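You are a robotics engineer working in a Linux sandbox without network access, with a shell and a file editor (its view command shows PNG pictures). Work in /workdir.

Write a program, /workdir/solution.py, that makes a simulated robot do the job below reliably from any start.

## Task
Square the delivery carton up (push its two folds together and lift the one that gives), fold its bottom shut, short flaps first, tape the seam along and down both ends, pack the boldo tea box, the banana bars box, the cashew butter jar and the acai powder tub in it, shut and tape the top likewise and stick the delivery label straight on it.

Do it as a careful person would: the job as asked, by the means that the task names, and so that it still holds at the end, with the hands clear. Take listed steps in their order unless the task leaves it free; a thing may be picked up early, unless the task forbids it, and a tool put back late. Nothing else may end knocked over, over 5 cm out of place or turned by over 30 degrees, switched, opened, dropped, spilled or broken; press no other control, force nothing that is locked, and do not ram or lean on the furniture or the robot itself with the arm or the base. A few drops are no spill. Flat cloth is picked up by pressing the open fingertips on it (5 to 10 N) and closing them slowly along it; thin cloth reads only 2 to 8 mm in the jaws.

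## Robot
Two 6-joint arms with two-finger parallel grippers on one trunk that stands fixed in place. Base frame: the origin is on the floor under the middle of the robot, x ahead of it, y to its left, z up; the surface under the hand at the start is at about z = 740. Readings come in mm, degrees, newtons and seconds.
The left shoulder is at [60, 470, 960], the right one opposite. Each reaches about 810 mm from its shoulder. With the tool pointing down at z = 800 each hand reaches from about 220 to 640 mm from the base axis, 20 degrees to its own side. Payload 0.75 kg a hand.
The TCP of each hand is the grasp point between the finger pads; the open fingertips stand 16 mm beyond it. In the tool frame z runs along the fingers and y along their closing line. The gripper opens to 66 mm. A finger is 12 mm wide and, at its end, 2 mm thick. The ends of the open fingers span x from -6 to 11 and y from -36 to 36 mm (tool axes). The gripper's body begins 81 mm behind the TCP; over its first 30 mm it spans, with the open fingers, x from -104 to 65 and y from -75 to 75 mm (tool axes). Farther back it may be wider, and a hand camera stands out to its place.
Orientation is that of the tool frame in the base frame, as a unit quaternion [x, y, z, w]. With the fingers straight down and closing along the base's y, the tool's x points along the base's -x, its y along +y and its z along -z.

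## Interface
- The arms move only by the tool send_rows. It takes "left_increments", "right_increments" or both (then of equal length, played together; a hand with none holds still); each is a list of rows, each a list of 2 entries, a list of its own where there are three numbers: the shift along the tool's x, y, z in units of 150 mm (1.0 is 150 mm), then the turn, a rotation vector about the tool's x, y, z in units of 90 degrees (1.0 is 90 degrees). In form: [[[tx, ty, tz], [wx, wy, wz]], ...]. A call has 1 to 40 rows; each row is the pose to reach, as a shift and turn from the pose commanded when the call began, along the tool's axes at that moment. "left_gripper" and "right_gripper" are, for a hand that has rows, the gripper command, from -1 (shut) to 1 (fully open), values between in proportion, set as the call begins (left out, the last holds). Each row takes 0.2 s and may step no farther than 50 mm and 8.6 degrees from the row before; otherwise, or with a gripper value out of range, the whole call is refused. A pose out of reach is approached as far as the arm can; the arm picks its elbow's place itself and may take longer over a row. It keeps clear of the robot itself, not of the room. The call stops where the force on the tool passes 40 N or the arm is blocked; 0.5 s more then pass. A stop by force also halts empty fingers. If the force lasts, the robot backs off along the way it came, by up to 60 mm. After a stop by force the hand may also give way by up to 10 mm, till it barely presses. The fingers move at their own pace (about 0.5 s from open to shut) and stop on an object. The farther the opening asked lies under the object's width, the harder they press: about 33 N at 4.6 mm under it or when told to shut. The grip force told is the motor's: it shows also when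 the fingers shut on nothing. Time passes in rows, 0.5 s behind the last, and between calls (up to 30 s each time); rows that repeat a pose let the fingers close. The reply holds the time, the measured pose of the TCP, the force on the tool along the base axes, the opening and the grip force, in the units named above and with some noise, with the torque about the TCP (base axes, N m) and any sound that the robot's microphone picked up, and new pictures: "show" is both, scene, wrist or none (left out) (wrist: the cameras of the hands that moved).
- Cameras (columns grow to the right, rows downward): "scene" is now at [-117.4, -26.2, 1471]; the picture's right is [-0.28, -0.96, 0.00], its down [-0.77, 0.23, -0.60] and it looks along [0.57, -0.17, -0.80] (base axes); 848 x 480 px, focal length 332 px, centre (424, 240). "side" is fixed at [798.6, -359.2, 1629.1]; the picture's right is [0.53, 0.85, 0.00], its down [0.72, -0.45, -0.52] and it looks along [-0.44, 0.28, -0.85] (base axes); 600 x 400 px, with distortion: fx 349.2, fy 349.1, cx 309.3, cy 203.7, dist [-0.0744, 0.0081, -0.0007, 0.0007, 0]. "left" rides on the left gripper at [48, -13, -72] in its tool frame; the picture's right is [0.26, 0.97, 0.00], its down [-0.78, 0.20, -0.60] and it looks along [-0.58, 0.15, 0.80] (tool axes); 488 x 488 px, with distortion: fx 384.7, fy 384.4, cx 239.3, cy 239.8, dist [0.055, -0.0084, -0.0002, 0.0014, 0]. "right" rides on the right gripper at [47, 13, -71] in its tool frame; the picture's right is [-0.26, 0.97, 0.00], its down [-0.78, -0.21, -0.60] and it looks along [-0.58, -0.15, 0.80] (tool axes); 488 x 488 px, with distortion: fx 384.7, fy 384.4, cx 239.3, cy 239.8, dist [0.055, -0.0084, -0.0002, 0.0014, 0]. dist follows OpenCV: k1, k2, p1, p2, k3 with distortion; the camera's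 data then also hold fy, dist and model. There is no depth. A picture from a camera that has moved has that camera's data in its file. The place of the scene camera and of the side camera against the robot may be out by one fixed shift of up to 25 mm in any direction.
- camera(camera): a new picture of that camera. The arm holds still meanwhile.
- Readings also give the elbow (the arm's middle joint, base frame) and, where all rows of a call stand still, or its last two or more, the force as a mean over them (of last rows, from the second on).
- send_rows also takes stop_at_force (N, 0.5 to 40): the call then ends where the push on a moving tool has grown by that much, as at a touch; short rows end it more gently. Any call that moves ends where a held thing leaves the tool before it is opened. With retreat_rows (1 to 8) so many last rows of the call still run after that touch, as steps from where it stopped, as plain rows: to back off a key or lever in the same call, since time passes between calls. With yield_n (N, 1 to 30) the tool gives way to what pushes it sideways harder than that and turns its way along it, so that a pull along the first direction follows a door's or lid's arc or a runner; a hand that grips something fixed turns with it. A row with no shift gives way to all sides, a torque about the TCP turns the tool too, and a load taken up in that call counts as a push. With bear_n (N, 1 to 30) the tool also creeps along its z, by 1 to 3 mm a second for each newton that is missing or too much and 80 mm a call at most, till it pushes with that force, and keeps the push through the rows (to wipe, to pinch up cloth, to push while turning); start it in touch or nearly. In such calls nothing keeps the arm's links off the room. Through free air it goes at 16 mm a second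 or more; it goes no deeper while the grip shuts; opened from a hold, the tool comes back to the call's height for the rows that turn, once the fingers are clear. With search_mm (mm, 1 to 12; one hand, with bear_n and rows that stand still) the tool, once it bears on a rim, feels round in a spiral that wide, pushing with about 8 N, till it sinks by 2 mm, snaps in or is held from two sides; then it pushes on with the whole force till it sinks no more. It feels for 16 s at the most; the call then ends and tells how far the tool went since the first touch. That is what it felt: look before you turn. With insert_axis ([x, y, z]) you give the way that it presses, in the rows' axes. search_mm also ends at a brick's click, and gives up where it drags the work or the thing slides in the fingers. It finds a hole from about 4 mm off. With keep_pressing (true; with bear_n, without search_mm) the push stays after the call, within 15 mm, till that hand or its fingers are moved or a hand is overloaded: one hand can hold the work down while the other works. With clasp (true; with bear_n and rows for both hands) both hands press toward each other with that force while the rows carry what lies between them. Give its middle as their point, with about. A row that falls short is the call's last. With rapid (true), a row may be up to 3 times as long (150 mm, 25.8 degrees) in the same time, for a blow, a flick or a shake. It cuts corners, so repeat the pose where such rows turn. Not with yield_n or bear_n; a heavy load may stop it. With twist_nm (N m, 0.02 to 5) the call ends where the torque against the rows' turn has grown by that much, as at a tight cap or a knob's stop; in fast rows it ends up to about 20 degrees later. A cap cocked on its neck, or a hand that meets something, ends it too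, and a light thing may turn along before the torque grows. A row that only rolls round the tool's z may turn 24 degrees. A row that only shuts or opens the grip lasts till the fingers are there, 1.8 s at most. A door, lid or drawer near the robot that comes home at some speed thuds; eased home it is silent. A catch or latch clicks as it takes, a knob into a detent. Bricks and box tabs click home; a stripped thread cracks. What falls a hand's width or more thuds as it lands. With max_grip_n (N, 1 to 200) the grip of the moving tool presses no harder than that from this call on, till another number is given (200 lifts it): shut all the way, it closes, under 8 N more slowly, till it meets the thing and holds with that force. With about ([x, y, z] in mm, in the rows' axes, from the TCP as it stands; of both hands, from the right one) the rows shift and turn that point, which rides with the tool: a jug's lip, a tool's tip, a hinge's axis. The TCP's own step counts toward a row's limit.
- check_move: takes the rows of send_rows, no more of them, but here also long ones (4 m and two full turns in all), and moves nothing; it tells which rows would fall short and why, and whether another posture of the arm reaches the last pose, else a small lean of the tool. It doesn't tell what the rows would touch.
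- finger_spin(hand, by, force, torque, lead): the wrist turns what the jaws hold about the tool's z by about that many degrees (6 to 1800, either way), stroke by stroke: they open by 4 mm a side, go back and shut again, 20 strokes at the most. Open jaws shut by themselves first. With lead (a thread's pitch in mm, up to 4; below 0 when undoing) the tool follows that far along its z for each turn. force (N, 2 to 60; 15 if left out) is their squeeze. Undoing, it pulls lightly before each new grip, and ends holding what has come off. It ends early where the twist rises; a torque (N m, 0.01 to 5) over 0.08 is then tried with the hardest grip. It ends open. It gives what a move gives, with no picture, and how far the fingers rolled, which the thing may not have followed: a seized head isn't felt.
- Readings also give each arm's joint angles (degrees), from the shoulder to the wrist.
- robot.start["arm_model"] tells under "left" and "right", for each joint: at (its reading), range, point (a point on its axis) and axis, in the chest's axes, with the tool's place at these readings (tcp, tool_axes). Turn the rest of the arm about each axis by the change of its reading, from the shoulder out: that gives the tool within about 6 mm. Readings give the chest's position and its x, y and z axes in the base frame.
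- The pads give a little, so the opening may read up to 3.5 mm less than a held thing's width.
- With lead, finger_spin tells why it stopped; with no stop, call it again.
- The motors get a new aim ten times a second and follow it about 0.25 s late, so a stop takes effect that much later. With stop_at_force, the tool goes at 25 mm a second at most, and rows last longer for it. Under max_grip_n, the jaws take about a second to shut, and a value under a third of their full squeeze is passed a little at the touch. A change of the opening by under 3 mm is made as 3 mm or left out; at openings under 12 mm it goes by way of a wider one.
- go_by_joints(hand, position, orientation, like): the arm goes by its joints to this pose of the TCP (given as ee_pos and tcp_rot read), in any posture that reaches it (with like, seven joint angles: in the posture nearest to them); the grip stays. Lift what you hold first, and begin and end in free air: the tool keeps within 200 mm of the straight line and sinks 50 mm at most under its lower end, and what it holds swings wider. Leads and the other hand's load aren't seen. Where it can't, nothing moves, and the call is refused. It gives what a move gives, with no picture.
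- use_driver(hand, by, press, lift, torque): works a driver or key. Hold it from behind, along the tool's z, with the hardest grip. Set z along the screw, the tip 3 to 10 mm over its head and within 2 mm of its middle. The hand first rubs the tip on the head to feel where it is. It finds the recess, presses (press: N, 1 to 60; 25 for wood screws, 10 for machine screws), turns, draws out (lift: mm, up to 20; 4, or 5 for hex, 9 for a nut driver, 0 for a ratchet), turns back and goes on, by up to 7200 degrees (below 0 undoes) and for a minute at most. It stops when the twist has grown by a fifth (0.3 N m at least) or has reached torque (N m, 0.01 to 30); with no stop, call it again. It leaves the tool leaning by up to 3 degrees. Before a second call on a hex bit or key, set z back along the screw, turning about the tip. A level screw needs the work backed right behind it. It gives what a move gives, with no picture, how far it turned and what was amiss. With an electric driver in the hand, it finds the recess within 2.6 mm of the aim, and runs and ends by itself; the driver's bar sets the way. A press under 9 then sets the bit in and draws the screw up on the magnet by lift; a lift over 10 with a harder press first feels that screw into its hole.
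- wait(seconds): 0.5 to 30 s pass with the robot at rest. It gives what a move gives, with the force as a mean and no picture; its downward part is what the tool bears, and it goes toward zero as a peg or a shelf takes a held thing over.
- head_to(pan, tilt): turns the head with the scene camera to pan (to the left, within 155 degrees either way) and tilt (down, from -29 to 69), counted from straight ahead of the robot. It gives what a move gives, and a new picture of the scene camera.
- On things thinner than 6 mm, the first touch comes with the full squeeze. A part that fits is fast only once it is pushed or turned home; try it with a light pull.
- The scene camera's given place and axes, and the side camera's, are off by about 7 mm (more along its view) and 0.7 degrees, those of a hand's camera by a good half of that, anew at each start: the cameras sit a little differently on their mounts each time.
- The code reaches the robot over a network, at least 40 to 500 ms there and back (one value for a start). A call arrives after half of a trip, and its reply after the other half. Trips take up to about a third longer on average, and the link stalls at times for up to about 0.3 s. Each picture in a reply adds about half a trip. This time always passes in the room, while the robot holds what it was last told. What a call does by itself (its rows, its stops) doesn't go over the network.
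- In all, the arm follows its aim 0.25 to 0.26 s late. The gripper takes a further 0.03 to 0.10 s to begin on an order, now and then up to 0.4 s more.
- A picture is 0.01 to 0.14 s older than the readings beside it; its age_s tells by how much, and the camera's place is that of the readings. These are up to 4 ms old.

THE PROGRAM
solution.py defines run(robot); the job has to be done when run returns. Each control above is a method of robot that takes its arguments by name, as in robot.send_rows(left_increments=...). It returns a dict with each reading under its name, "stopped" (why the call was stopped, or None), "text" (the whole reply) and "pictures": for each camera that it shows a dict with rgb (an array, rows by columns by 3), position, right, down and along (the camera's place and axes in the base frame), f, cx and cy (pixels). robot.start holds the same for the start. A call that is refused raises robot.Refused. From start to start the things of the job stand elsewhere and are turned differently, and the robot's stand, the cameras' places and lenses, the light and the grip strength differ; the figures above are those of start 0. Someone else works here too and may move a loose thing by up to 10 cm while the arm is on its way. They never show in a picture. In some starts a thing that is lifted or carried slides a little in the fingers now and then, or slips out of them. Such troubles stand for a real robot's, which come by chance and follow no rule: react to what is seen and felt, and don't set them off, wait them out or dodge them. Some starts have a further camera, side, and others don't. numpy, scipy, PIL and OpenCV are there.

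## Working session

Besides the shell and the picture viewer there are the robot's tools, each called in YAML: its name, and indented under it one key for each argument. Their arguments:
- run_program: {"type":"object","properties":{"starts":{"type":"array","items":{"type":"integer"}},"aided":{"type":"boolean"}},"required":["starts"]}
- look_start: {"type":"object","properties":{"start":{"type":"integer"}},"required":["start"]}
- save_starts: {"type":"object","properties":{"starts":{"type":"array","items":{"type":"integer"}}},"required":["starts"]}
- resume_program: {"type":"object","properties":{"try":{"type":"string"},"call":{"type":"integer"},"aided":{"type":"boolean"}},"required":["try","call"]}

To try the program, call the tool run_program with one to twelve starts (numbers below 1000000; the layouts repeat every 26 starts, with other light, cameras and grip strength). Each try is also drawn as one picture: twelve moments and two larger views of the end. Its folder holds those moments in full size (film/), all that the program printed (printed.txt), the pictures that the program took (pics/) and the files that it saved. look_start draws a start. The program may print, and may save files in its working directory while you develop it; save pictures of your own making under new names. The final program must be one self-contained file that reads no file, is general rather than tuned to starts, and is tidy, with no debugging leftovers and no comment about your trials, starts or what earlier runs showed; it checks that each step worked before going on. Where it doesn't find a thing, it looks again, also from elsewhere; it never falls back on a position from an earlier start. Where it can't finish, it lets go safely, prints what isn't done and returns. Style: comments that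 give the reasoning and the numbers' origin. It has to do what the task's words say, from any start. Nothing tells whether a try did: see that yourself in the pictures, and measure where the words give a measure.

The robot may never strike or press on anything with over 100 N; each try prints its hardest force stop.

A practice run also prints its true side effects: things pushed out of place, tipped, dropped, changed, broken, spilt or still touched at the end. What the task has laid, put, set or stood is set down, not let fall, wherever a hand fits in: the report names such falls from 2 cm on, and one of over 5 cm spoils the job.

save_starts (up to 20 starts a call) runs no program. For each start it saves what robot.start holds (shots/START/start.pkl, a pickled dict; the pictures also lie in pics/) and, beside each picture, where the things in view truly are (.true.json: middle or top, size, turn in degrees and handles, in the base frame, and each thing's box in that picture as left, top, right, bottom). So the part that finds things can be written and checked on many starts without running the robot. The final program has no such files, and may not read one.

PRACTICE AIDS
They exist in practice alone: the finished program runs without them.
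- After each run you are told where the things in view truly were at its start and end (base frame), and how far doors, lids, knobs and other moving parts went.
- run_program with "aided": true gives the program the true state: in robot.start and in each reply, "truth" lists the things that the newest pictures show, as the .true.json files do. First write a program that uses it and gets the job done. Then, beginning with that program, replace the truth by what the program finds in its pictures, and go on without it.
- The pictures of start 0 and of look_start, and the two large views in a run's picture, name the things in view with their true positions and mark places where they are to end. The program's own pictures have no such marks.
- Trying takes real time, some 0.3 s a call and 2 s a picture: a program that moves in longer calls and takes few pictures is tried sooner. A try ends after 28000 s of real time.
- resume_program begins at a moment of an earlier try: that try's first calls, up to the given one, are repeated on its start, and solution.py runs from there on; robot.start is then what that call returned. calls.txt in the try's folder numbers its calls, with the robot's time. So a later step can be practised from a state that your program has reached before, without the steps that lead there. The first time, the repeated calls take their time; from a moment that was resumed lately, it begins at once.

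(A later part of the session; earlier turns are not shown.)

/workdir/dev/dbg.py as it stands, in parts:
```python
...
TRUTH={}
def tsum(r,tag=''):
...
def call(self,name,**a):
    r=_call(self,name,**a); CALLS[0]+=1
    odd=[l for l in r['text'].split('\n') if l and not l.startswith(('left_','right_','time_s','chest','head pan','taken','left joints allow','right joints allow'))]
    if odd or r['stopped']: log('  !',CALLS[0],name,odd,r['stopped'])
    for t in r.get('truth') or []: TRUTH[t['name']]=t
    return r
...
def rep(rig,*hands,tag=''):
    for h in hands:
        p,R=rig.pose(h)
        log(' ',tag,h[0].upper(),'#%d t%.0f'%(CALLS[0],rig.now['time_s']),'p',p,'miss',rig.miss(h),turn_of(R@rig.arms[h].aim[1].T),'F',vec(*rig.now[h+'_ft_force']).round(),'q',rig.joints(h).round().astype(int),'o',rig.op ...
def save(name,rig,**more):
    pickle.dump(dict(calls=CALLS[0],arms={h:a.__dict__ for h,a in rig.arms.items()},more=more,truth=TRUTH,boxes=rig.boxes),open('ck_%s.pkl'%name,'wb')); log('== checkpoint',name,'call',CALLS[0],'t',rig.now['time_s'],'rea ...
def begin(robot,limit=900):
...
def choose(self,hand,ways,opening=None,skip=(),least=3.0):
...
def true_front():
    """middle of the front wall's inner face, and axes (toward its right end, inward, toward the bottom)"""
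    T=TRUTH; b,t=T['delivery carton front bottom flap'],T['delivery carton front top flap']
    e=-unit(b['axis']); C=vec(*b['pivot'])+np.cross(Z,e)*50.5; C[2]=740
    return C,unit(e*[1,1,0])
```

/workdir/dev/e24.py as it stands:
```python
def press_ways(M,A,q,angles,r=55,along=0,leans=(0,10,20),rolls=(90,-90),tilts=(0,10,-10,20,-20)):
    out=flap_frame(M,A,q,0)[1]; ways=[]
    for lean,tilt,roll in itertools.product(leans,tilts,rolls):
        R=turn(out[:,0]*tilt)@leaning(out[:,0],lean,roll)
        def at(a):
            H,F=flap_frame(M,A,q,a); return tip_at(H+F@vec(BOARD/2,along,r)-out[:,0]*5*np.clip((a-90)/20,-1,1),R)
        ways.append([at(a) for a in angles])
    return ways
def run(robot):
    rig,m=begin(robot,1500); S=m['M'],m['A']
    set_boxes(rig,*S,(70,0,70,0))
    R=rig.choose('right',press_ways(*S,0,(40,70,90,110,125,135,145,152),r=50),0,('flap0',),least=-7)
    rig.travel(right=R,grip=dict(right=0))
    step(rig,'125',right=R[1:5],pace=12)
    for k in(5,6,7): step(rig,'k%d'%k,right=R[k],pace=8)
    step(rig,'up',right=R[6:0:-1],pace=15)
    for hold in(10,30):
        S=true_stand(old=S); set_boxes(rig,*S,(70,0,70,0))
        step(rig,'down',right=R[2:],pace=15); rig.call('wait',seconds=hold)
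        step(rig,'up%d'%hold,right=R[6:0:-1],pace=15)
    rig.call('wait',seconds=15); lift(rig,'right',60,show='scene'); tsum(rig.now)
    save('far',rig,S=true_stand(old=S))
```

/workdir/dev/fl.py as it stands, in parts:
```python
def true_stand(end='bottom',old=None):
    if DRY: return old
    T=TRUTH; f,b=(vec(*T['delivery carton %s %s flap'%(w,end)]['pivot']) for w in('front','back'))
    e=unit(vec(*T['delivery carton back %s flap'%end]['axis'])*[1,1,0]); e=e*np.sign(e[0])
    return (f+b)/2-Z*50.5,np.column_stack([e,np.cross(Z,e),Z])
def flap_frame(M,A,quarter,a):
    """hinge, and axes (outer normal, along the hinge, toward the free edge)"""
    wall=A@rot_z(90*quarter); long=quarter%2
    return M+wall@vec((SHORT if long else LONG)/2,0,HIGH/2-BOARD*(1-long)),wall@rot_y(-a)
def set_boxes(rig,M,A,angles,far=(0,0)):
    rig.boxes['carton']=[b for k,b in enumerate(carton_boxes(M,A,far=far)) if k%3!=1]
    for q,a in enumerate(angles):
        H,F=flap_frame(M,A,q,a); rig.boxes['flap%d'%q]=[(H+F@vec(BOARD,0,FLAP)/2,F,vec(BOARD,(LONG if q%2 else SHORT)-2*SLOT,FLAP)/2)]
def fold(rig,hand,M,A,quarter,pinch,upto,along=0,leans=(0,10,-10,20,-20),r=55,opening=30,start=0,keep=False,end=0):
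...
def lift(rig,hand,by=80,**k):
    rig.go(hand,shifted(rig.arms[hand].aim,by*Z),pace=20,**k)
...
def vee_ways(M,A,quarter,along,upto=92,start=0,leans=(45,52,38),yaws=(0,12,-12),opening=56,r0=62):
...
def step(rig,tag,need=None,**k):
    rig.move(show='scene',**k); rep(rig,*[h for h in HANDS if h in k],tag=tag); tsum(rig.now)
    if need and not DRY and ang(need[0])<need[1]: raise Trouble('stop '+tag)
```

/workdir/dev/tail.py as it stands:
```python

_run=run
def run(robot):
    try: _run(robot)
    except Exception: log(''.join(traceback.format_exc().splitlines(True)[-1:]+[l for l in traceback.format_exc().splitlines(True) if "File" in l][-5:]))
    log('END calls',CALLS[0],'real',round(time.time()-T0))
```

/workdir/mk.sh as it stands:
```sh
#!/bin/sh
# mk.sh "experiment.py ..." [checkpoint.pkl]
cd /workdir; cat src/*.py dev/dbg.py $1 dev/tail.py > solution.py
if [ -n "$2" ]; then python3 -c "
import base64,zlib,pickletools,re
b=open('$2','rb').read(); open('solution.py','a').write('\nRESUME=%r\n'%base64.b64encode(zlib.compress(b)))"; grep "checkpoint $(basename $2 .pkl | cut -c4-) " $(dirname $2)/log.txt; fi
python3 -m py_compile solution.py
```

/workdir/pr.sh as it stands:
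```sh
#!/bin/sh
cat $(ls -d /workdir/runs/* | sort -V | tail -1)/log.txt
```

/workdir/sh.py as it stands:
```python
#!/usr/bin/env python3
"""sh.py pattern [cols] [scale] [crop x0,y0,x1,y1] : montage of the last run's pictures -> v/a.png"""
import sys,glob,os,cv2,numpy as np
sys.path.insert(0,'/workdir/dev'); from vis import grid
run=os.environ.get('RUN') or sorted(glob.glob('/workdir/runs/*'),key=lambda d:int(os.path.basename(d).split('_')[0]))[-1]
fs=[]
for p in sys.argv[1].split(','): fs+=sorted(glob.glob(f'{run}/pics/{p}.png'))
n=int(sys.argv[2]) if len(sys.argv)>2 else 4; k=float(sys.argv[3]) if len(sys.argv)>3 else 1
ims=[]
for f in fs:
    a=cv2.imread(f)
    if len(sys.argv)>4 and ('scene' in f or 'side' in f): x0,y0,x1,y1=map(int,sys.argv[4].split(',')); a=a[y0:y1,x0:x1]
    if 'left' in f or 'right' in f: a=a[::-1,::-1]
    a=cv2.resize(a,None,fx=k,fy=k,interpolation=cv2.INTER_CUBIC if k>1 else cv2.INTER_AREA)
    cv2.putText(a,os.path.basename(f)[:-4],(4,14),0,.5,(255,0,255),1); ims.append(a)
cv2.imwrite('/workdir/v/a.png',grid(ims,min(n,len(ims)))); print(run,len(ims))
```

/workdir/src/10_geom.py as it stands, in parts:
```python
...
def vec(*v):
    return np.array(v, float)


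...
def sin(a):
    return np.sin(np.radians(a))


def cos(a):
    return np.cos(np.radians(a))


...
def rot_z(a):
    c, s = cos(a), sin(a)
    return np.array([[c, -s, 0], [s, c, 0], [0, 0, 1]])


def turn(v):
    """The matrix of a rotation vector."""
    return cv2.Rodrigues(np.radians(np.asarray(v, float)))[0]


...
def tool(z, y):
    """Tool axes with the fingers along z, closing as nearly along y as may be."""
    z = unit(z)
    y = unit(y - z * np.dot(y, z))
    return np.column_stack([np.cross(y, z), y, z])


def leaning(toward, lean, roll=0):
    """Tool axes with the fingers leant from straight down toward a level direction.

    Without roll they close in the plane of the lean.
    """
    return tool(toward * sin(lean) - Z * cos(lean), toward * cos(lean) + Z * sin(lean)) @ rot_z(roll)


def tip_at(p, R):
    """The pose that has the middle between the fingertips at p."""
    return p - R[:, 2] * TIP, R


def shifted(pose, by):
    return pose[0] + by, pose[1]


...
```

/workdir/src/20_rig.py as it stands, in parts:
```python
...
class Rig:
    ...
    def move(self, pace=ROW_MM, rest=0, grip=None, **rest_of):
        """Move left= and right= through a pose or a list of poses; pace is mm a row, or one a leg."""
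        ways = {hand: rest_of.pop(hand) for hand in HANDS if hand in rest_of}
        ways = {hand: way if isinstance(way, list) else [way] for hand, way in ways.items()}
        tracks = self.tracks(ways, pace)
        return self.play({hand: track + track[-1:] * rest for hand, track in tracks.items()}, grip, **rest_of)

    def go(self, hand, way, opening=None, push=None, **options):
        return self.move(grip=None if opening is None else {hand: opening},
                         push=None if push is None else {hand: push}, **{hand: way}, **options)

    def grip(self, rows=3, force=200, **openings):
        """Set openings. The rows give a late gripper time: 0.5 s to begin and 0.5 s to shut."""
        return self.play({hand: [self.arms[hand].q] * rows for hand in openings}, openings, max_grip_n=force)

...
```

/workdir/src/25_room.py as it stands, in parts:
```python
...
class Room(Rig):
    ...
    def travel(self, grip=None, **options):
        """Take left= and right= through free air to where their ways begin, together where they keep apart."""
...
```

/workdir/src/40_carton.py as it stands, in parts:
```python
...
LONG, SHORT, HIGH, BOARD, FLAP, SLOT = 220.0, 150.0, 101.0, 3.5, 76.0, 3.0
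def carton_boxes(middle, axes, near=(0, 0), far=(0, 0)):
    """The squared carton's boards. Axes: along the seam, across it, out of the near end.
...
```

```bash
cd /workdir; ./pr.sh
```

```text
  125 R #57 t166 p [ 502.5 -130.4  930.4] miss [ 0.5  5.2 29.1] [ 0.5 -2.6  1.8] F [-11.  -5.  27.] q [ 43  32  70 -18  63  56] o 0.0
  TRUE  in[445, -125, 911] y172 C[456, -49, 866] y172 tilt90 W=87 B:l91,r68,f-1,b0 T:l0,r?,f2,b-1 
  k5 R #58 t167 p [ 505.  -124.5  932.4] miss [-2.3 11.8 37.9] [ 1.3 -3.3  2. ] F [-18.  -8.  29.] q [ 44  33  70 -18  62  56] o 0.0
  TRUE  in[445, -122, 911] y171 C[457, -47, 867] y171 tilt90 W=88 B:l89,r68,f-1,b3 T:l0,r?,f2,b? 
  k6 R #59 t168 p [ 509.1 -119.2  934.2] miss [-4.6 18.  45.6] [ 1.9 -4.   2.6] F [-20.  -9.  32.] q [ 44  34  68 -18  62  56] o 0.0
  TRUE  in[446, -121, 913] y170 C[459, -45, 868] y170 tilt90 W=89 B:l88,r68,f-1,b6 T:l0,r?,f2,b? 
  ! 60 send_rows ['stops so far: 1, the hardest at 40 N', 'stopped in row 1 (right hand): the force on the tool passed its limit at 40 N (the readings are from after the stop); the commanded pose is now the measured one'] stopped in row 1 (right hand): the force on the tool passed its limit at 40 N (the readings are from after the stop); the commanded pose is now the measured one
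<run_path>.Trouble: a move was stopped: stopped in row 1 (right hand): the force on the tool passed its limit at 40 N (the readings are from after the stop); the commanded pose is now the measured one
  File "solution.py", line 753, in run
  File "solution.py", line 737, in step
  File "solution.py", line 331, in move
  File "solution.py", line 296, in play
  File "solution.py", line 268, in lose_track

END calls 60 real 135
```

```bash
cd /workdir; sed -i 's/rolls=(90,-90)/rolls=(0,180)/; s/leans=(0,10,20),rolls/leans=(10,),rolls/; s/-out\[:,0\]\*5\*np/-out[:,0]*2*np/; s/least=-7/least=1/' dev/e24.py; ./mk.sh "dev/fl.py dev/e24.py" runs/034_start0/ck_short.pkl; ./dry.py
```

```text
== checkpoint short call 55 t 159.7 real 319
  gaps right 8 of 10 [-20. -20. -14. -13. -13. -12. -12.  -9.]
    flap1 [63. 57. 40. 23. 12.  5. -0. -3.]
    flap3 [31. 11. -4. -9. -9. -9. -9. -9.]
sol.Trouble: the right hand has no room or reach for its next move
  File "solution.py", line 764, in run
  File "solution.py", line 750, in run
  File "solution.py", line 649, in choose
  File "solution.py", line 452, in choose

END calls 55 real 0
```

```bash
cd /workdir; sed -i "s/press_ways(\*S,0,(40,70,90,110,125,135,145,152),r=50)/[w for al in(0,15,-15,30,-30) for w in press_ways(*S,0,(40,70,90,110,125,135,145,152),r=45,along=al)]/" dev/e24.py; ./mk.sh "dev/fl.py dev/e24.py" runs/034_start0/ck_short.pkl; ./dry.py
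```

```text
== checkpoint short call 55 t 159.7 real 319
  chose right [37] of 50 gap 7 [ 35.  34.  61.   8.  64. -48.]
== checkpoint far call 69 t 78.00000000000001 real 0
END calls 69 real 0
```

resume_program:
  try: "034_start0"
  call: 55
  aided: true

```text
start 0: the program ran to its end; ended at 237 s after 14 calls; force stops 0; side effects: none; picture: runs/039_start0/film.png
truly, at the start (base frame, mm): boldo tea box middle [259.0, 185.0, 770.0], turned 67.0 degrees; delivery carton inside top [339.0, -188.0, 818.0], turned -92.0 degrees; banana bars box middle [415.0, 50.0, 761.0], turned -15.0 degrees; cashew butter jar middle [389.0, 217.0, 773.0], turned 52.0 degrees; acai powder tub middle [558.0, -55.0, 777.0], turned 93.0 degrees; delivery label middle [535.0, 95.0, 815.0], turned -87.0 degrees; label feeder middle [561.0, 96.0, 777.0], turned -87.0 degrees; delivery carton back wall middle [379.0, -339.0, 751.0], turned to 178.0 degrees (shut 90.0, open 0.0); delivery carton back top flap middle [467.0, -342.0, 751.0], turned to 0.0 degrees (shut 90.0, open 0.0); delivery carton back bottom flap middle [290.0, -336.0, 751.0], turned to 0.0 degrees (shut 90.0, open 0.0); delivery carton left bottom flap middle [300.0, -152.0, 748.0], turned to 0.0 degrees (shut 90.0, open 0.0); delivery carton left wall middle [385.0, -154.0, 748.0], turned to 2.0 degrees (shut 90.0, open 0.0); delivery carton front top flap middle [472.0, -193.0, 742.0], turned to 0.0 degrees (shut 90.0, open 0.0); delivery carton front bottom flap middle [295.0, -187.0, 742.0], turned to 0.0 degrees (shut 90.0, open 0.0); delivery carton left top flap middle [470.0, -157.0, 748.0], turned to 0.0 degrees (shut 90.0, open 0.0); leaflet middle [736.0, -259.0, 873.0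], turned -87.0 degrees
truly, at the end (base frame, mm): delivery carton middle [471.0, -45.0, 866.0], turned 170.0 degrees; boldo tea box middle [259.0, 185.0, 770.0], turned 67.0 degrees; delivery carton inside top [458.0, -121.0, 911.0], turned 170.0 degrees; banana bars box middle [428.0, 299.0, 761.0], turned -15.0 degrees; cashew butter jar middle [389.0, 217.0, 773.0], turned 52.0 degrees; acai powder tub middle [600.0, -35.0, 777.0], turned 92.0 degrees; delivery label middle [535.0, 95.0, 815.0], turned -87.0 degrees; delivery carton left bottom flap middle [527.0, -131.0, 917.0], turned to 84.9 degrees (shut 90.0, open 0.0); delivery carton front bottom flap middle [471.0, -44.0, 955.0], turned to -1.3 degrees (shut 90.0, open 0.0); delivery carton back bottom flap middle [438.0, -195.0, 955.0], turned to -0.3 degrees (shut 90.0, open 0.0); delivery carton left wall middle [564.0, -139.0, 866.0], turned to 87.4 degrees (shut 90.0, open 0.0); delivery carton right bottom flap middle [379.0, -108.0, 927.0], turned to 68.4 degrees (shut 90.0, open 0.0); delivery carton back wall middle [438.0, -195.0, 866.0], turned to 92.6 degrees (shut 90.0, open 0.0); delivery carton right wall middle [344.0, -101.0, 866.0], turned to 87.4 degrees (shut 90.0, open 0.0); label feeder middle [561.0, 96.0, 777.0], turned -87.0 degrees; delivery carton left top flap middle [564.0, -139.0, 782.0], turned to 0.0 degrees (shut 90.0, open 0.0)
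truly, parts that move: delivery carton back wall turns from 90 (shut) to 0 (open) degrees: 178 at the start, 92.5 to 178 on the way, 92.6 at the end; delivery carton back top flap turns from 90 (shut) to 0 (open) degrees: 0 at the start, 0 to 1.3 on the way, 0.7 at the end; delivery carton back bottom flap turns from 90 (shut) to 0 (open) degrees: 0 at the start, -0.3 to 0 on the way, -0.3 at the end; delivery carton left bottom flap turns from 90 (shut) to 0 (open) degrees: 0 at the start, 0 to 140.7 on the way, 84.9 at the end; delivery carton left wall turns from 90 (shut) to 0 (open) degrees: 2 at the start, 2 to 87.5 on the way, 87.4 at the end; delivery carton front top flap turns from 90 (shut) to 0 (open) degrees: 0 at the start, 0 to 1.7 on the way, 1.3 at the end; delivery carton front bottom flap turns from 90 (shut) to 0 (open) degrees: 0 at the start, -1.3 to 0 on the way, -1.3 at the end; delivery carton left top flap turns from 90 (shut) to 0 (open) degrees: 0 at the start, 0 to 0 on the way, 0 at the end
```

```bash
cd /workdir; ./pr.sh
```

```text
  125 R #57 t164 p [ 516.1 -112.8  907.2] miss [ 1.  -0.2  3.3] [ 0.4 -0.3  0.3] F [-9. -6.  4.] q [ 36  34  72   9  53 -49] o 0.0
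  TRUE  in[447, -128, 911] y172 C[458, -52, 866] y172 tilt90 W=87 B:l123,r68,f-1,b0 T:l0,r?,f0,b1 
  k5 R #58 t165 p [ 522.  -111.   903.4] miss [2.1 2.2 5.6] [ 0.8 -0.7 -0.1] F [-5. -3.  4.] q [ 35  35  71   9  52 -49] o 0.0
  TRUE  in[451, -125, 911] y171 C[462, -49, 867] y171 tilt90 W=87 B:l129,r68,f-1,b0 T:l0,r?,f1,b0 
  k6 R #59 t166 p [ 525.8 -111.5  897.5] miss [0.1 2.5 5. ] [ 0.4 -0.6  0.1] F [-12.  -7.   3.] q [ 35  36  70   9  52 -50] o 0.0
  TRUE  in[451, -125, 911] y171 C[462, -49, 866] y171 tilt90 W=87 B:l138,r68,f-1,b0 T:l0,r?,f1,b0 
  k7 R #60 t167 p [ 528.  -111.5  893.7] miss [-2.2  3.2  4.3] [ 0.5 -0.4  0.5] F [-12.  -8.   3.] q [ 35  37  70  10  52 -50] o 0.0
  TRUE  in[454, -124, 911] y170 C[467, -48, 866] y170 tilt90 W=87 B:l140,r68,f-1,b0 T:l0,r?,f1,b0 
  up R #61 t169 p [ 514.5 -113.3  944.9] miss [-0.8 -0.7 -0.5] [-0.1 -0.1 -0.2] F [-3. -2. -5.] q [ 36  32  68   8  59 -47] o 0.0
  TRUE  in[454, -126, 911] y170 C[468, -50, 866] y170 tilt90 W=87 B:l79,r68,f-1,b0 T:l0,r?,f0,b? 
  down R #62 t172 p [ 528.9 -113.7  893.2] miss [-1.3  1.   3.8] [ 0.2 -0.3  0.2] F [-12.  -8.   3.] q [ 35  37  70  10  52 -50] o 0.0
  TRUE  in[456, -123, 911] y170 C[469, -47, 866] y170 tilt90 W=87 B:l140,r68,f-1,b0 T:l0,r?,f1,b0 
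  up10 R #64 t184 p [ 515.5 -114.4  943.3] miss [ 0.2 -1.8 -2.1] [-0.2  0.  -0.2] F [-2. -3. -4.] q [ 36  32  68   8  59 -47] o 0.0
  TRUE  in[457, -124, 911] y170 C[470, -48, 866] y170 tilt90 W=87 B:l84,r68,f-1,b0 T:l0,r?,f1,b? 
  down R #65 t187 p [ 528.7 -114.4  892.3] miss [-1.5  0.3  2.9] [ 0.1 -0.2  0.2] F [-12.  -7.   4.] q [ 35  37  70   9  52 -50] o 0.0
  TRUE  in[457, -120, 911] y170 C[470, -45, 866] y170 tilt90 W=87 B:l140,r68,f-1,b0 T:l0,r?,f1,b0 
  up30 R #67 t220 p [ 515.4 -114.5  945.1] miss [ 0.1 -1.9 -0.2] [-0.2 -0.1 -0.3] F [-5. -3. -4.] q [ 36  32  68   8  59 -47] o 0.0
  TRUE  in[458, -121, 911] y170 C[471, -45, 866] y170 tilt90 W=87 B:l84,r68,f-1,b0 T:l0,r?,f1,b? 
  TRUE  in[458, -121, 911] y170 C[471, -45, 866] y170 tilt90 W=87 B:l84,r68,f-1,b0 T:l0,r?,f?,b? 
== checkpoint far call 69 t 236.5 real 185
END calls 69 real 185
```

```bash
cd /workdir
cat > dev/e25.py <<'E'
def overfold(rig,C,e):
    n=np.cross(Z,e); C=C+e*4; P=lambda s,z:C+e*s+Z*z
    V=lambda a,dz=0:tip_at(P(107-26+150*cos(a),5+150*sin(a)+dz),leaning(-e,0))
    rig.go('right',[V(a) for a in (90,100,115,128,135)],pace=15,push=-6*Z,show='scene'); tsum(rig.now); rep(rig,'right')
    rig.call('wait',seconds=10)
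    rig.go('right',[V(120),V(105),V(90)],pace=12,push=-4*Z)
    rig.go('right',[V(90,10),V(90,50)],pace=[2,20],show='scene'); tsum(rig.now)
def flip(rig):
    C,e=(vec(425,-167,740),-Y) if DRY else true_front(); n=np.cross(Z,e); a=87 if DRY else TRUTH['delivery carton left wall']['now']
    P=lambda s,z:C+e*s+Z*z
    M=P(75*cos(a),78.5); A=np.column_stack([e,Z,-n]); rig.boxes['carton']=carton_boxes(M,A)
    g=P(75*cos(a),5.2+150*sin(a))-n*84; ways=[]
    for az in(20,10,0,30):
        for up in(Z,-Z):
            R=tool(rot_z(az)@n-0.1*Z,up); w=[tip_at(g-n*55,tool(rot_z(az)@n-0.4*Z,up)),tip_at(g,R)]
            for t,yaw,z in((0,0,110),(30,0,165),(60,-20,175),(90,-55,165),(90,-112,155),(89,-112,126)):
                T=rot_z(yaw)@turn(-e*t); w.append(tip_at(vec(*(M[:2]+(vec(435,-125)-M[:2])*t/90),740+z)+T@(g-M),T@R))
            ways.append(w)
    w=rig.choose('right',ways,40,('carton',))
    rig.travel(right=w,grip=dict(right=40)); rig.go('right',w[1],pace=20); rig.grip(right=0,rows=4)
    rig.go('right',w[2:],pace=[25]*5+[8])
    rig.grip(right=40); rig.go('right',shifted(w[-1],80*Z),show='scene'); tsum(rig.now)
    return true_stand(old=(vec(442,-122,866),rot_z(-19)))
def astride_ways(M,A,opening=45,leans=(45,52,38,60)):
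    ways=[]
    for lean,roll in itertools.product(leans,(90,-90)):
        R=leaning(A[:,0],lean,roll); Rb=turn(A[:,0]*-8)@R
        def short(a,off=0,out=8):
            H,F=flap_frame(M,A,2,a); return tip_at(H+F@vec(BOARD/2+5+off,0,36)+A[:,1]*(SHORT/2+BOARD+out-opening/2),Rb)
        def long(a,off=0,up=0):
            H,F=flap_frame(M,A,1,a); return tip_at(H+F@vec(BOARD/2+off,0,54)-A[:,0]*85-A[:,1]*opening/2+Z*4,R)
        ways.append([short(40,25),short(45),short(65),short(80),short(96,0,2),long(0,2)]+[long(a) for a in(15,30,45,60,75,90)])
    return ways
def shorts(rig,S):
    set_boxes(rig,*S,(0,0,0,0))
    fold(rig,'right',*S,2,48,105,r=58,opening=26); lift(rig,'right',70,show='scene'); tsum(rig.now); S=true_stand(old=S); set_boxes(rig,*S,(0,0,55,0))
    fold(rig,'right',*S,0,48,134,r=55,opening=28); rig.call('wait',seconds=8); lift(rig,'right',90,show='scene'); tsum(rig.now); S=true_stand(old=S); set_boxes(rig,*S,(78,0,55,0))
    return S
def longs(rig,S):
    n=S[1][:,1]
    L=rig.choose('left',astride_ways(*S),45,('flap0','flap1','flap2','flap3','carton','right'))
    R=rig.choose('right',vee_ways(*S,3,-50,90,r0=64,opening=45),45,('flap3','flap2','flap0','carton','left'))
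    rig.travel(right=R,grip=dict(right=45)); rig.travel(left=L,grip=dict(left=45))
    step(rig,'d',('right bottom',84),left=L[1:5],pace=12)
    step(rig,'e',('back bottom',15),right=R[1:4],left=[L[4]]*3,pace=10,push=dict(right=12*n,left=-12*n))
    step(rig,'e2',('back bottom',35),right=R[4:6],left=[L[4]]*2,pace=10,push=dict(right=8*n-8*Z,left=-8*n))
    step(rig,'f',('back bottom',80),right=R[6:],left=[L[4]]*2,pace=10,push=dict(right=-20*Z))
    save('three',rig,S=S)
    rig.go('left',L[5],pace=20)
    step(rig,'g',('front bottom',15),left=L[6:9],right=[R[-1]]*3,pace=10,push=dict(left=-10*n,right=6*n-20*Z))
    step(rig,'h',('front bottom',80),left=L[9:],right=[R[-1]]*3,pace=10,push=dict(left=-28*Z,right=-16*Z))
    rig.go('right',shifted(R[-1],-60*R[-1][1][:,2]),show='scene'); tsum(rig.now); S=true_stand(old=S); set_boxes(rig,*S,(90,)*4)
    return S
def run(robot):
    rig,m=begin(robot,1800)
    overfold(rig,m['C'],m['e']); S=flip(rig); save('flipped',rig,S=S)
    S=shorts(rig,S); save('short',rig,S=S)
    S=longs(rig,S); save('shut',rig,S=S)
E
./mk.sh "dev/fl.py dev/e25.py" runs/033_start0/ck_held.pkl; ./dry.py
```

```text
== checkpoint held call 27 t 57.2 real 93
  chose right [5] of 8 gap 6 [ 85.  17. 132. -82.  69.  56.]
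== checkpoint flipped call 37 t 36.4 real 0
  chose right [11] of 20 gap 13 [ 48.  19.  71.  15.  85. 157.]
  gaps right 4 of 20 [-14. -14. -13. -13.]
    flap1 [73. 70. 70. 70. 34. 54. 56. 47. 30. 14.  2.]
    flap2 [138. 114.  72.  28. -13.   3.  22.  37.  40.  30.  29.]
    flap3 [ 63.  35.  25.   6. -10.  -9.  -4.  -1.  -5.  -5.  -5.]
sol.Trouble: the right hand has no room or reach for its next move
  File "solution.py", line 795, in run
  File "solution.py", line 775, in shorts
  File "solution.py", line 697, in fold
  File "solution.py", line 649, in choose
  File "solution.py", line 452, in choose

END calls 44 real 1
```

```bash
cd /workdir; python3 - <<'E'
import sys; sys.path.insert(0,'dev'); from ed import *
s=open('dev/e25.py').read()
a=s.index("    fold(rig,'right',*S,2"); b=s.index("    return S\ndef longs")
s=s[:a]+"""    fold(rig,'right',*S,0,46,134,r=55,opening=28,along=12); rig.call('wait',seconds=8); lift(rig,'right',90,show='scene'); tsum(rig.now); S=true_stand(old=S); set_boxes(rig,*S,(78,0,0,0))
    fold(rig,'right',*S,2,46,105,r=57,opening=28); lift(rig,'right',70,show='scene'); tsum(rig.now); S=true_stand(old=S); set_boxes(rig,*S,(78,0,55,0))
"""+s[b:]
open('dev/e25.py','w').write(s)
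E
./mk.sh "dev/fl.py dev/e25.py" runs/033_start0/ck_held.pkl; ./dry.py
```

```text
== checkpoint held call 27 t 57.2 real 93
  chose right [5] of 8 gap 6 [ 85.  17. 132. -82.  69.  56.]
== checkpoint flipped call 37 t 36.4 real 0
  chose right [5] of 20 gap 2 [ 35.  40.  36.  -4.  89. -38.]
  chose right [11] of 20 gap 13 [ 48.  19.  72.  15.  85. 157.]
== checkpoint short call 52 t 77.0 real 1
  chose left [3] of 8 gap 105 [ 71.  23.  91. -59.  42.  94.]
  chose right [0] of 18 gap 113 [ 23. -10. 130.  54.  40.   5.]
== checkpoint three call 60 t 95.20000000000002 real 1
== checkpoint shut call 64 t 101.80000000000003 real 1
END calls 64 real 1
```

resume_program:
  try: "033_start0"
  call: 27
  aided: true

```text
start 0: the program ran to its end; ended at 119 s after 18 calls; force stops 0; side effects: ord carton left bottom is still touched; picture: runs/040_start0/film.png
truly, at the start (base frame, mm): boldo tea box middle [259.0, 185.0, 770.0], turned 67.0 degrees; delivery carton inside top [339.0, -188.0, 818.0], turned -92.0 degrees; banana bars box middle [415.0, 50.0, 761.0], turned -15.0 degrees; cashew butter jar middle [389.0, 217.0, 773.0], turned 52.0 degrees; acai powder tub middle [558.0, -55.0, 777.0], turned 93.0 degrees; delivery label middle [535.0, 95.0, 815.0], turned -87.0 degrees; label feeder middle [561.0, 96.0, 777.0], turned -87.0 degrees; delivery carton back wall middle [379.0, -339.0, 751.0], turned to 178.0 degrees (shut 90.0, open 0.0); delivery carton back top flap middle [467.0, -342.0, 751.0], turned to 0.0 degrees (shut 90.0, open 0.0); delivery carton back bottom flap middle [290.0, -336.0, 751.0], turned to 0.0 degrees (shut 90.0, open 0.0); delivery carton left bottom flap middle [300.0, -152.0, 748.0], turned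 to 0.0 degrees (shut 90.0, open 0.0); delivery carton left wall middle [385.0, -154.0, 748.0], turned to 2.0 degrees (shut 90.0, open 0.0); delivery carton front top flap middle [472.0, -193.0, 742.0], turned to 0.0 degrees (shut 90.0, open 0.0); delivery carton front bottom flap middle [295.0, -187.0, 742.0], turned to 0.0 degrees (shut 90.0, open 0.0); delivery carton left top flap middle [470.0, -157.0, 748.0], turned to 0.0 degrees (shut 90.0, open 0.0); leaflet middle [736.0, -259.0, 873.0], turned -87.0 degrees
truly, at the end (base frame, mm): delivery carton middle [428.0, -38.0, 866.0], turned 161.0 degrees; boldo tea box middle [259.0, 185.0, 770.0], turned 67.0 degrees; delivery carton inside top [403.0, -111.0, 911.0], turned 161.0 degrees; banana bars box middle [428.0, 299.0, 761.0], turned -15.0 degrees; cashew butter jar middle [389.0, 217.0, 773.0], turned 52.0 degrees; acai powder tub middle [600.0, -35.0, 777.0], turned 92.0 degrees; delivery label middle [535.0, 95.0, 815.0], turned -87.0 degrees; delivery carton left bottom flap middle [492.0, -140.0, 950.0], turned to 18.2 degrees (shut 90.0, open 0.0); delivery carton left wall middle [503.0, -145.0, 866.0], turned to 85.5 degrees (shut 90.0, open 0.0); delivery carton front bottom flap middle [428.0, -37.0, 955.0], turned to -0.7 degrees (shut 90.0, open 0.0); delivery carton back bottom flap middle [367.0, -180.0, 955.0], turned to -1.3 degrees (shut 90.0, open 0.0); delivery carton back wall middle [367.0, -179.0, 866.0], turned to 94.5 degrees (shut 90.0, open 0.0); delivery carton left top flap middle [503.0, -145.0, 782.0], turned to 0.0 degrees (shut 90.0, open 0.0); delivery carton front top flap middle [427.0, -39.0, 778.0], turned to 1.4 degrees (shut 90.0, open 0.0); delivery carton back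 top flap middle [367.0, -179.0, 778.0], turned to 0.9 degrees (shut 90.0, open 0.0); delivery carton right bottom flap middle [292.0, -72.0, 951.0], turned to -0.0 degrees (shut 90.0, open 0.0)
truly, parts that move: delivery carton back wall turns from 90 (shut) to 0 (open) degrees: 178 at the start, 45 to 178 on the way, 94.5 at the end; delivery carton back top flap turns from 90 (shut) to 0 (open) degrees: 0 at the start, -0.3 to 0.9 on the way, 0.9 at the end; delivery carton back bottom flap turns from 90 (shut) to 0 (open) degrees: 0 at the start, -2.2 to 0 on the way, -1.3 at the end; delivery carton left bottom flap turns from 90 (shut) to 0 (open) degrees: 0 at the start, 0 to 47.7 on the way, 18.2 at the end; delivery carton left wall turns from 90 (shut) to 0 (open) degrees: 2 at the start, 2 to 135 on the way, 85.5 at the end; delivery carton front top flap turns from 90 (shut) to 0 (open) degrees: 0 at the start, 0 to 1.4 on the way, 1.4 at the end; delivery carton front bottom flap turns from 90 (shut) to 0 (open) degrees: 0 at the start, -0.7 to 0.1 on the way, -0.7 at the end; delivery carton left top flap turns from 90 (shut) to 0 (open) degrees: 0 at the start, 0 to 0 on the way, 0 at the end
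```

```bash
cd /workdir; ./pr.sh
```

```text
  TRUE  in[382, -165, 819] y-88 C[427, -163, 742] y-88 tilt0 W=135 B:l?,r0,f0,b0 T:l?,r0,f0,b0 
   R #28 t60 p [ 427.1 -138.8  868. ] miss [-0.3  0.2  0.9] [-0.1 -0.1 -0.1] F [-10. -10.   7.] q [42 33 78  0 69 41] o 49.7
  TRUE  in[381, -167, 818] y-88 C[426, -165, 742] y-88 tilt0 W=90 B:l0,r0,f?,b0 T:l0,r?,f?,b0 
  TRUE  in[445, -123, 911] y161 C[470, -50, 866] y161 tilt90 W=89 B:l0,r0,f0,b-1 T:l?,r?,f0,b? 
== checkpoint flipped call 37 t 94.2 real 183
   R #41 t103 p [ 500.6 -130.7  965.4] miss [-1.9  2.7  2.8] [ 0.6  0.1 -0. ] F [1. 2. 2.] q [ 52  25  89 -60  51  10] o 2.5
  TRUE  in[446, -124, 915] y162 C[472, -52, 870] y162 tilt90 W=88 B:l47,r0,f0,b-1 T:l0,r?,f0,b? 
   R #43 t108 p [ 508.2 -133.9  913.6] miss [10.5 -2.7 20. ] [ 1.  -2.7  0.6] F [ 5.  1. 16.] q [ 35  38  61   4  71 -37] o 28.9
  TRUE  in[415, -123, 926] y168 C[425, -46, 883] y168 tilt90 W=88 B:l37,r0,f0,b-1 T:l0,r?,f1,b0 
  ! 45 send_rows ['stopped in row 3 (right hand): the held thing left the tool; the commanded pose is now the measured one'] stopped in row 3 (right hand): the held thing left the tool; the commanded pose is now the measured one
<run_path>.Trouble: a move was stopped: stopped in row 3 (right hand): the held thing left the tool; the commanded pose is now the measured one
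  File "solution.py", line 706, in lift
  File "solution.py", line 334, in go
  File "solution.py", line 331, in move
  File "solution.py", line 296, in play
  File "solution.py", line 268, in lose_track

END calls 45 real 248
```

```bash
cd /workdir; ls runs/040_start0/film runs/040_start0/pics; python3 - <<'E'
import cv2,glob,sys; sys.path.insert(0,'dev'); from vis import grid
fs=sorted(glob.glob('runs/040_start0/film/*'))
print(cv2.imread(fs[0]).shape)
E
./sh.py '*scene' 5 1.3 290,40,520,290
```

```text
runs/040_start0/film:
00_13s.png
01_24s.png
02_30s.png
03_45s.png
04_57s.png
05_71s.png
06_76s.png
07_91s.png
08_101s.png
09_108s.png
10_117s.png
11_119s.png

runs/040_start0/pics:
040_scene.json
040_scene.png
044_scene.json
044_scene.png
052_scene.json
052_scene.png
057_scene.json
057_scene.png
059_scene.json
059_scene.png
062_scene.json
062_scene.png
(400, 640, 3)
/workdir/runs/040_start0 6
```

View /workdir/v/a.png

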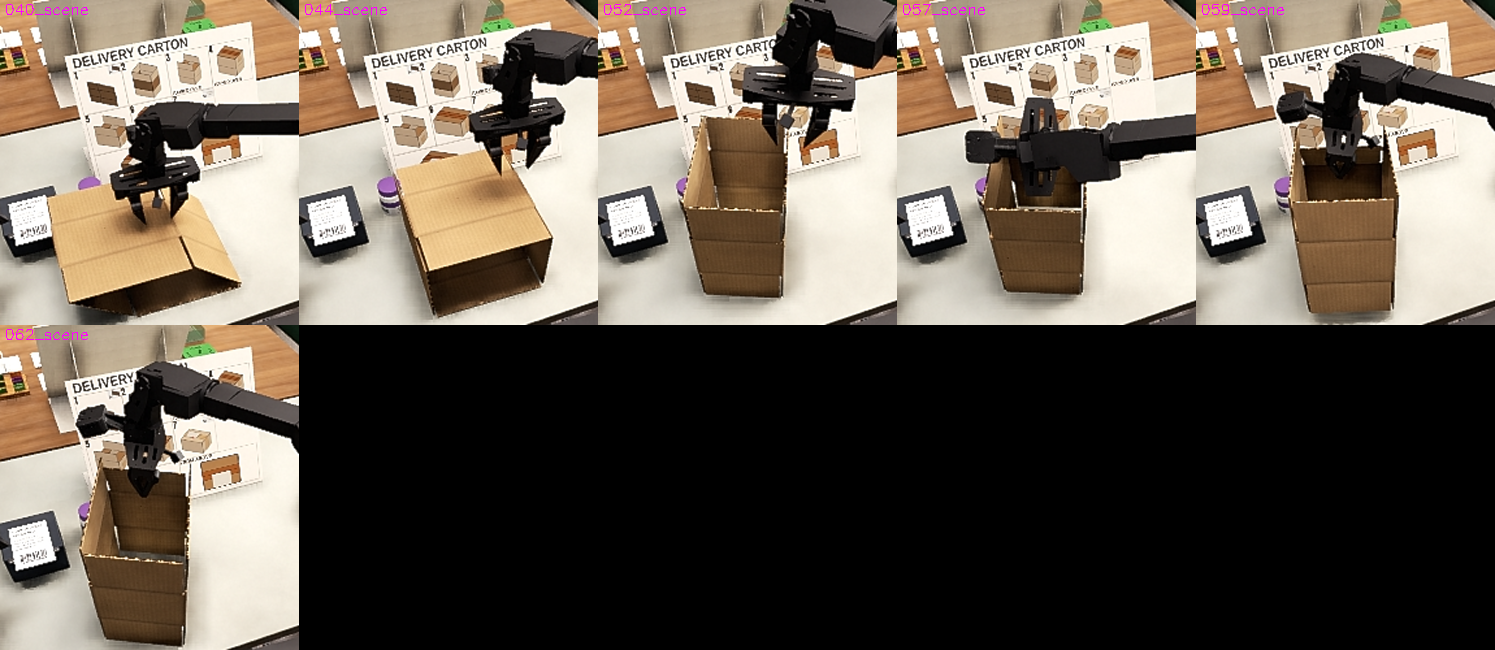

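```bash
cd /workdir
python3 - <<'E'
s=open('dev/e25.py').read()
a=s.index("def astride_ways"); b=s.index("def longs")
s=s[:a]+'''def astride_ways(M,A,opening=45,leans=(45,52,38,60)):
    ways=[]
    for lean,roll in itertools.product(leans,(90,-90)):
        R=leaning(A[:,0],lean,roll); Rb=turn(A[:,0]*-8)@R
        def short(a,r,off=0,out=9):
            H,F=flap_frame(M,A,2,a); return tip_at(H+F@vec(BOARD+4+off,0,r)+A[:,1]*(SHORT/2+BOARD+out-opening/2),R if a<70 else Rb)
        def long(a,off=0,up=0):
            H,F=flap_frame(M,A,1,a); return tip_at(H+F@vec(BOARD/2+off,0,54)-A[:,0]*85-A[:,1]*opening/2+Z*4,R)
        ways.append([short(0,-15,25,-30),short(0,-15,2,-30),short(0,-15,12,-30),short(0,58,12)]+[short(a,r) for a,r in((0,58),(15,58),(30,56),(48,52),(65,46),(80,40))]+[short(98,38,0,2),long(0,2)]+[long(a) for a in(15,30,45,60,75,90)])
    return ways
def far_ways(M,A,opening=50,deep=42):
    ways=[]
    for y,tilt,lean,roll in itertools.product((30,20,38),(15,22,8),(0,8),(0,180)):
        H=flap_frame(M,A,0,0)[0]
        def at(x,z,t,l):
            R=turn(A[:,0]*t)@leaning(A[:,0],l); return tip_at(H+A@vec(x,y,z)+R[:,1]*(opening/2+2),R@rot_z(roll))
        ways.append([at(20,95,35,lean+8),at(16,58,30,lean+5),at(3,58,30,lean+5),at(-18,54,26,lean),at(-35,42,22,lean),at(-41,22,tilt,lean),at(-41,0,tilt,0),at(-41,-15,tilt,0),at(-41,-deep,tilt,0)])
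    return ways
def shorts(rig,S):
    set_boxes(rig,*S,(0,0,0,0)); e=S[1][:,0]
    L=rig.choose('left',astride_ways(*S),45,('flap0','flap1','flap2','flap3','carton','right'))
    R=rig.choose('right',far_ways(*S),50,('flap0','carton','left'),least=0)
    rig.travel(left=L,right=R,grip=dict(left=45,right=50))
    rig.move(left=L[1],right=R[1],pace=20)
    step(rig,'a',('left bottom',25),right=R[2:5],left=[L[1]]*3,pace=10,push=dict(right=-8*e,left=8*e))
    step(rig,'a2',('left bottom',80),right=R[5:7],left=[L[1]]*2,pace=10,push=dict(right=-6*Z))
    step(rig,'b',('left bottom',120),right=R[7:],left=L[2:4],pace=15,push=dict(right=-8*Z))
    step(rig,'c',('right bottom',25),left=L[4:8],right=[R[-1]]*4,pace=10,push=dict(right=-8*e-8*Z,left=8*e))
    step(rig,'d',('right bottom',84),left=L[8:11],right=[R[-1]]*3,pace=10,push=dict(right=-8*Z,left=-8*Z))
    rig.go('right',R[7:2:-1]+[R[0]],pace=20,show='scene'); tsum(rig.now)
    S=true_stand(old=S); set_boxes(rig,*S,(80,0,90,0))
    return S,L
'''+s[b:]
s=s.replace("def longs(rig,S):","def longs(rig,S,L):\n    L=L[6:]").replace("""    L=rig.choose('left',astride_ways(*S),45,('flap0','flap1','flap2','flap3','carton','right'))
    R=rig.choose('right',vee""","    R=rig.choose('right',vee").replace("; rig.travel(left=L,grip=dict(left=45))\n    step(rig,'d',('right bottom',84),left=L[1:5],pace=12)","")
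s=s[:s.index("def run")]
open('dev/f2.py','w').write(s)
open('dev/e25.py','w').write('''def run(robot):
    rig,m=begin(robot,1800)
    S,L=shorts(rig,m['S']); save('short',rig,S=S,L=list(L))
    S=longs(rig,S,L); save('shut',rig,S=S)
''')
E
./mk.sh "dev/fl.py dev/f2.py dev/e25.py" runs/040_start0/ck_flipped.pkl; ./dry.py
```

```text
== checkpoint flipped call 37 t 94.2 real 183
  chose left [1] of 8 gap 79 [ 76.  33.  83. -51.  49.  87.]
  chose right [31] of 36 gap 9 [ 28.  31.  60.  12.  53. -42.]
== checkpoint short call 48 t 26.600000000000005 real 1
  chose right [2] of 18 gap 113 [ 19.  -5. 124.  54.  52.  -5.]
== checkpoint three call 52 t 35.800000000000004 real 1
== checkpoint shut call 56 t 42.60000000000001 real 2
END calls 56 real 2
```

resume_program:
  try: "040_start0"
  call: 37
  aided: true

```text
start 0: the program ran to its end; ended at 119 s after 10 calls; force stops 0; side effects: ord carton left is still touched; ord carton left bottom is still touched; ord carton right bottom is still touched; picture: runs/041_start0/film.png
truly, at the start (base frame, mm): boldo tea box middle [259.0, 185.0, 770.0], turned 67.0 degrees; delivery carton inside top [339.0, -188.0, 818.0], turned -92.0 degrees; banana bars box middle [415.0, 50.0, 761.0], turned -15.0 degrees; cashew butter jar middle [389.0, 217.0, 773.0], turned 52.0 degrees; acai powder tub middle [558.0, -55.0, 777.0], turned 93.0 degrees; delivery label middle [535.0, 95.0, 815.0], turned -87.0 degrees; label feeder middle [561.0, 96.0, 777.0], turned -87.0 degrees; delivery carton back wall middle [379.0, -339.0, 751.0], turned to 178.0 degrees (shut 90.0, open 0.0); delivery carton back top flap middle [467.0, -342.0, 751.0], turned to 0.0 degrees (shut 90.0, open 0.0); delivery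 carton back bottom flap middle [290.0, -336.0, 751.0], turned to 0.0 degrees (shut 90.0, open 0.0); delivery carton left bottom flap middle [300.0, -152.0, 748.0], turned to 0.0 degrees (shut 90.0, open 0.0); delivery carton left wall middle [385.0, -154.0, 748.0], turned to 2.0 degrees (shut 90.0, open 0.0); delivery carton front top flap middle [472.0, -193.0, 742.0], turned to 0.0 degrees (shut 90.0, open 0.0); delivery carton front bottom flap middle [295.0, -187.0, 742.0], turned to 0.0 degrees (shut 90.0, open 0.0); delivery carton left top flap middle [470.0, -157.0, 748.0], turned to 0.0 degrees (shut 90.0, open 0.0); leaflet middle [736.0, -259.0, 873.0], turned -87.0 degrees
truly, at the end (base frame, mm): delivery carton middle [471.0, -53.0, 866.0], turned 162.0 degrees; boldo tea box middle [259.0, 185.0, 770.0], turned 67.0 degrees; delivery carton inside top [448.0, -126.0, 911.0], turned 162.0 degrees; banana bars box middle [428.0, 299.0, 761.0], turned -15.0 degrees; cashew butter jar middle [389.0, 217.0, 773.0], turned 52.0 degrees; acai powder tub middle [600.0, -35.0, 777.0], turned 92.0 degrees; delivery label middle [535.0, 95.0, 815.0], turned -87.0 degrees; delivery carton left bottom flap middle [528.0, -151.0, 884.0], turned to 139.4 degrees (shut 90.0, open 0.0); delivery carton left wall middle [551.0, -160.0, 866.0], turned to 87.3 degrees (shut 90.0, open 0.0); delivery carton right bottom flap middle [374.0, -104.0, 917.0], turned to 84.0 degrees (shut 90.0, open 0.0); delivery carton front bottom flap middle [471.0, -53.0, 955.0], turned to 0.0 degrees (shut 90.0, open 0.0); delivery carton right wall middle [338.0, -91.0, 866.0], turned to 87.3 degrees (shut 90.0, open 0.0); delivery carton left top flap middle [551.0, -160.0, 782.0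], turned to -0.0 degrees (shut 90.0, open 0.0); delivery carton front top flap middle [471.0, -53.0, 778.0], turned to -0.2 degrees (shut 90.0, open 0.0); delivery carton back wall middle [418.0, -197.0, 866.0], turned to 92.6 degrees (shut 90.0, open 0.0); delivery carton back bottom flap middle [417.0, -198.0, 955.0], turned to -1.6 degrees (shut 90.0, open 0.0)
truly, parts that move: delivery carton back wall turns from 90 (shut) to 0 (open) degrees: 178 at the start, 45 to 178 on the way, 92.6 at the end; delivery carton back top flap turns from 90 (shut) to 0 (open) degrees: 0 at the start, 0 to 0 on the way, 0 at the end; delivery carton back bottom flap turns from 90 (shut) to 0 (open) degrees: 0 at the start, -2.2 to 0 on the way, -1.6 at the end; delivery carton left bottom flap turns from 90 (shut) to 0 (open) degrees: 0 at the start, 0 to 139.4 on the way, 139.4 at the end; delivery carton left wall turns from 90 (shut) to 0 (open) degrees: 2 at the start, 2 to 135 on the way, 87.3 at the end; delivery carton front top flap turns from 90 (shut) to 0 (open) degrees: 0 at the start, -0.2 to 1.4 on the way, -0.2 at the end; delivery carton front bottom flap turns from 90 (shut) to 0 (open) degrees: 0 at the start, 0 to 0.1 on the way, 0 at the end; delivery carton left top flap turns from 90 (shut) to 0 (open) degrees: 0 at the start, 0 to 0 on the way, -0 at the end
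```

```bash
cd /workdir; ./pr.sh
```

```text
  a L #43 t109 p [332.2 -53.  910.3] miss [3.5 1.6 0.5] [0.1 0.1 0. ] F [-6. 10.  2.] q [ 74  35  78 -50  49  82] o 44.7
  a R #43 t109 p [ 545.8 -127.5  973. ] miss [-1.7 -0.9 -0.7] [-0.4  0.1  0.1] F [ 6. -1.  6.] q [ 33  35  58   7  65 -38] o 49.8
  TRUE  in[446, -124, 911] y161 C[471, -51, 866] y161 tilt90 W=88 B:l44,r0,f0,b-1 T:l?,r0,f0,b? 
  a2 L #44 t111 p [330.3 -53.8 909.7] miss [ 1.7  0.8 -0.2] [-0.   0.3  0.1] F [-3.  9.  1.] q [ 74  35  78 -50  49  83] o 44.7
  a2 R #44 t111 p [ 541.3 -121.4  926.3] miss [-3.4  2.7 -2.1] [-0.2  0.6  0.1] F [-14.  -8.   2.] q [ 31  40  57  15  67 -44] o 50.5
  TRUE  in[446, -122, 911] y161 C[471, -50, 866] y161 tilt90 W=88 B:l96,r0,f0,b-1 T:l0,r0,f?,b? 
  b L #45 t114 p [331.3 -13.5 982.4] miss [-0.8  1.1 -0.4] [0.  0.  0.2] F [  4. -11.  -2.] q [ 72  23  84 -46  52  76] o 44.7
  b R #45 t114 p [ 543.3 -125.1  881.2] miss [-1.4 -1.  -5.1] [-0.4  0.8 -0.1] F [2. 1. 6.] q [ 31  42  62  16  60 -46] o 49.8
  TRUE  in[454, -125, 911] y160 C[480, -53, 866] y160 tilt90 W=87 B:l137,r0,f0,b-1 T:l0,r?,f1,b? 
  c L #46 t116 p [383.  -32.5 970.1] miss [ 0.7 -0.4  4.9] [-0.3 -0.2 -0.5] F [-7.  9.  2.] q [ 67  30  75 -43  49  69] o 44.8
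  c R #46 t116 p [ 536.6 -120.6  877.1] miss [-8.1  3.5 -9.3] [-0.5  1.3  0.8] F [6. 2. 5.] q [ 32  42  63  16  60 -46] o 50.5
  TRUE  in[448, -124, 912] y162 C[472, -51, 867] y162 tilt90 W=86 B:l138,r40,f0,b-1 T:l0,r?,f1,b? 
  ! 47 send_rows ['stopped in row 6 (right hand): the held thing left the tool; the commanded pose is now the measured one'] stopped in row 6 (right hand): the held thing left the tool; the commanded pose is now the measured one
<run_path>.Trouble: a move was stopped: stopped in row 6 (right hand): the held thing left the tool; the commanded pose is now the measured one
  File "solution.py", line 790, in shorts
  File "solution.py", line 737, in step
  File "solution.py", line 331, in move
  File "solution.py", line 296, in play
  File "solution.py", line 268, in lose_track

END calls 47 real 160
```

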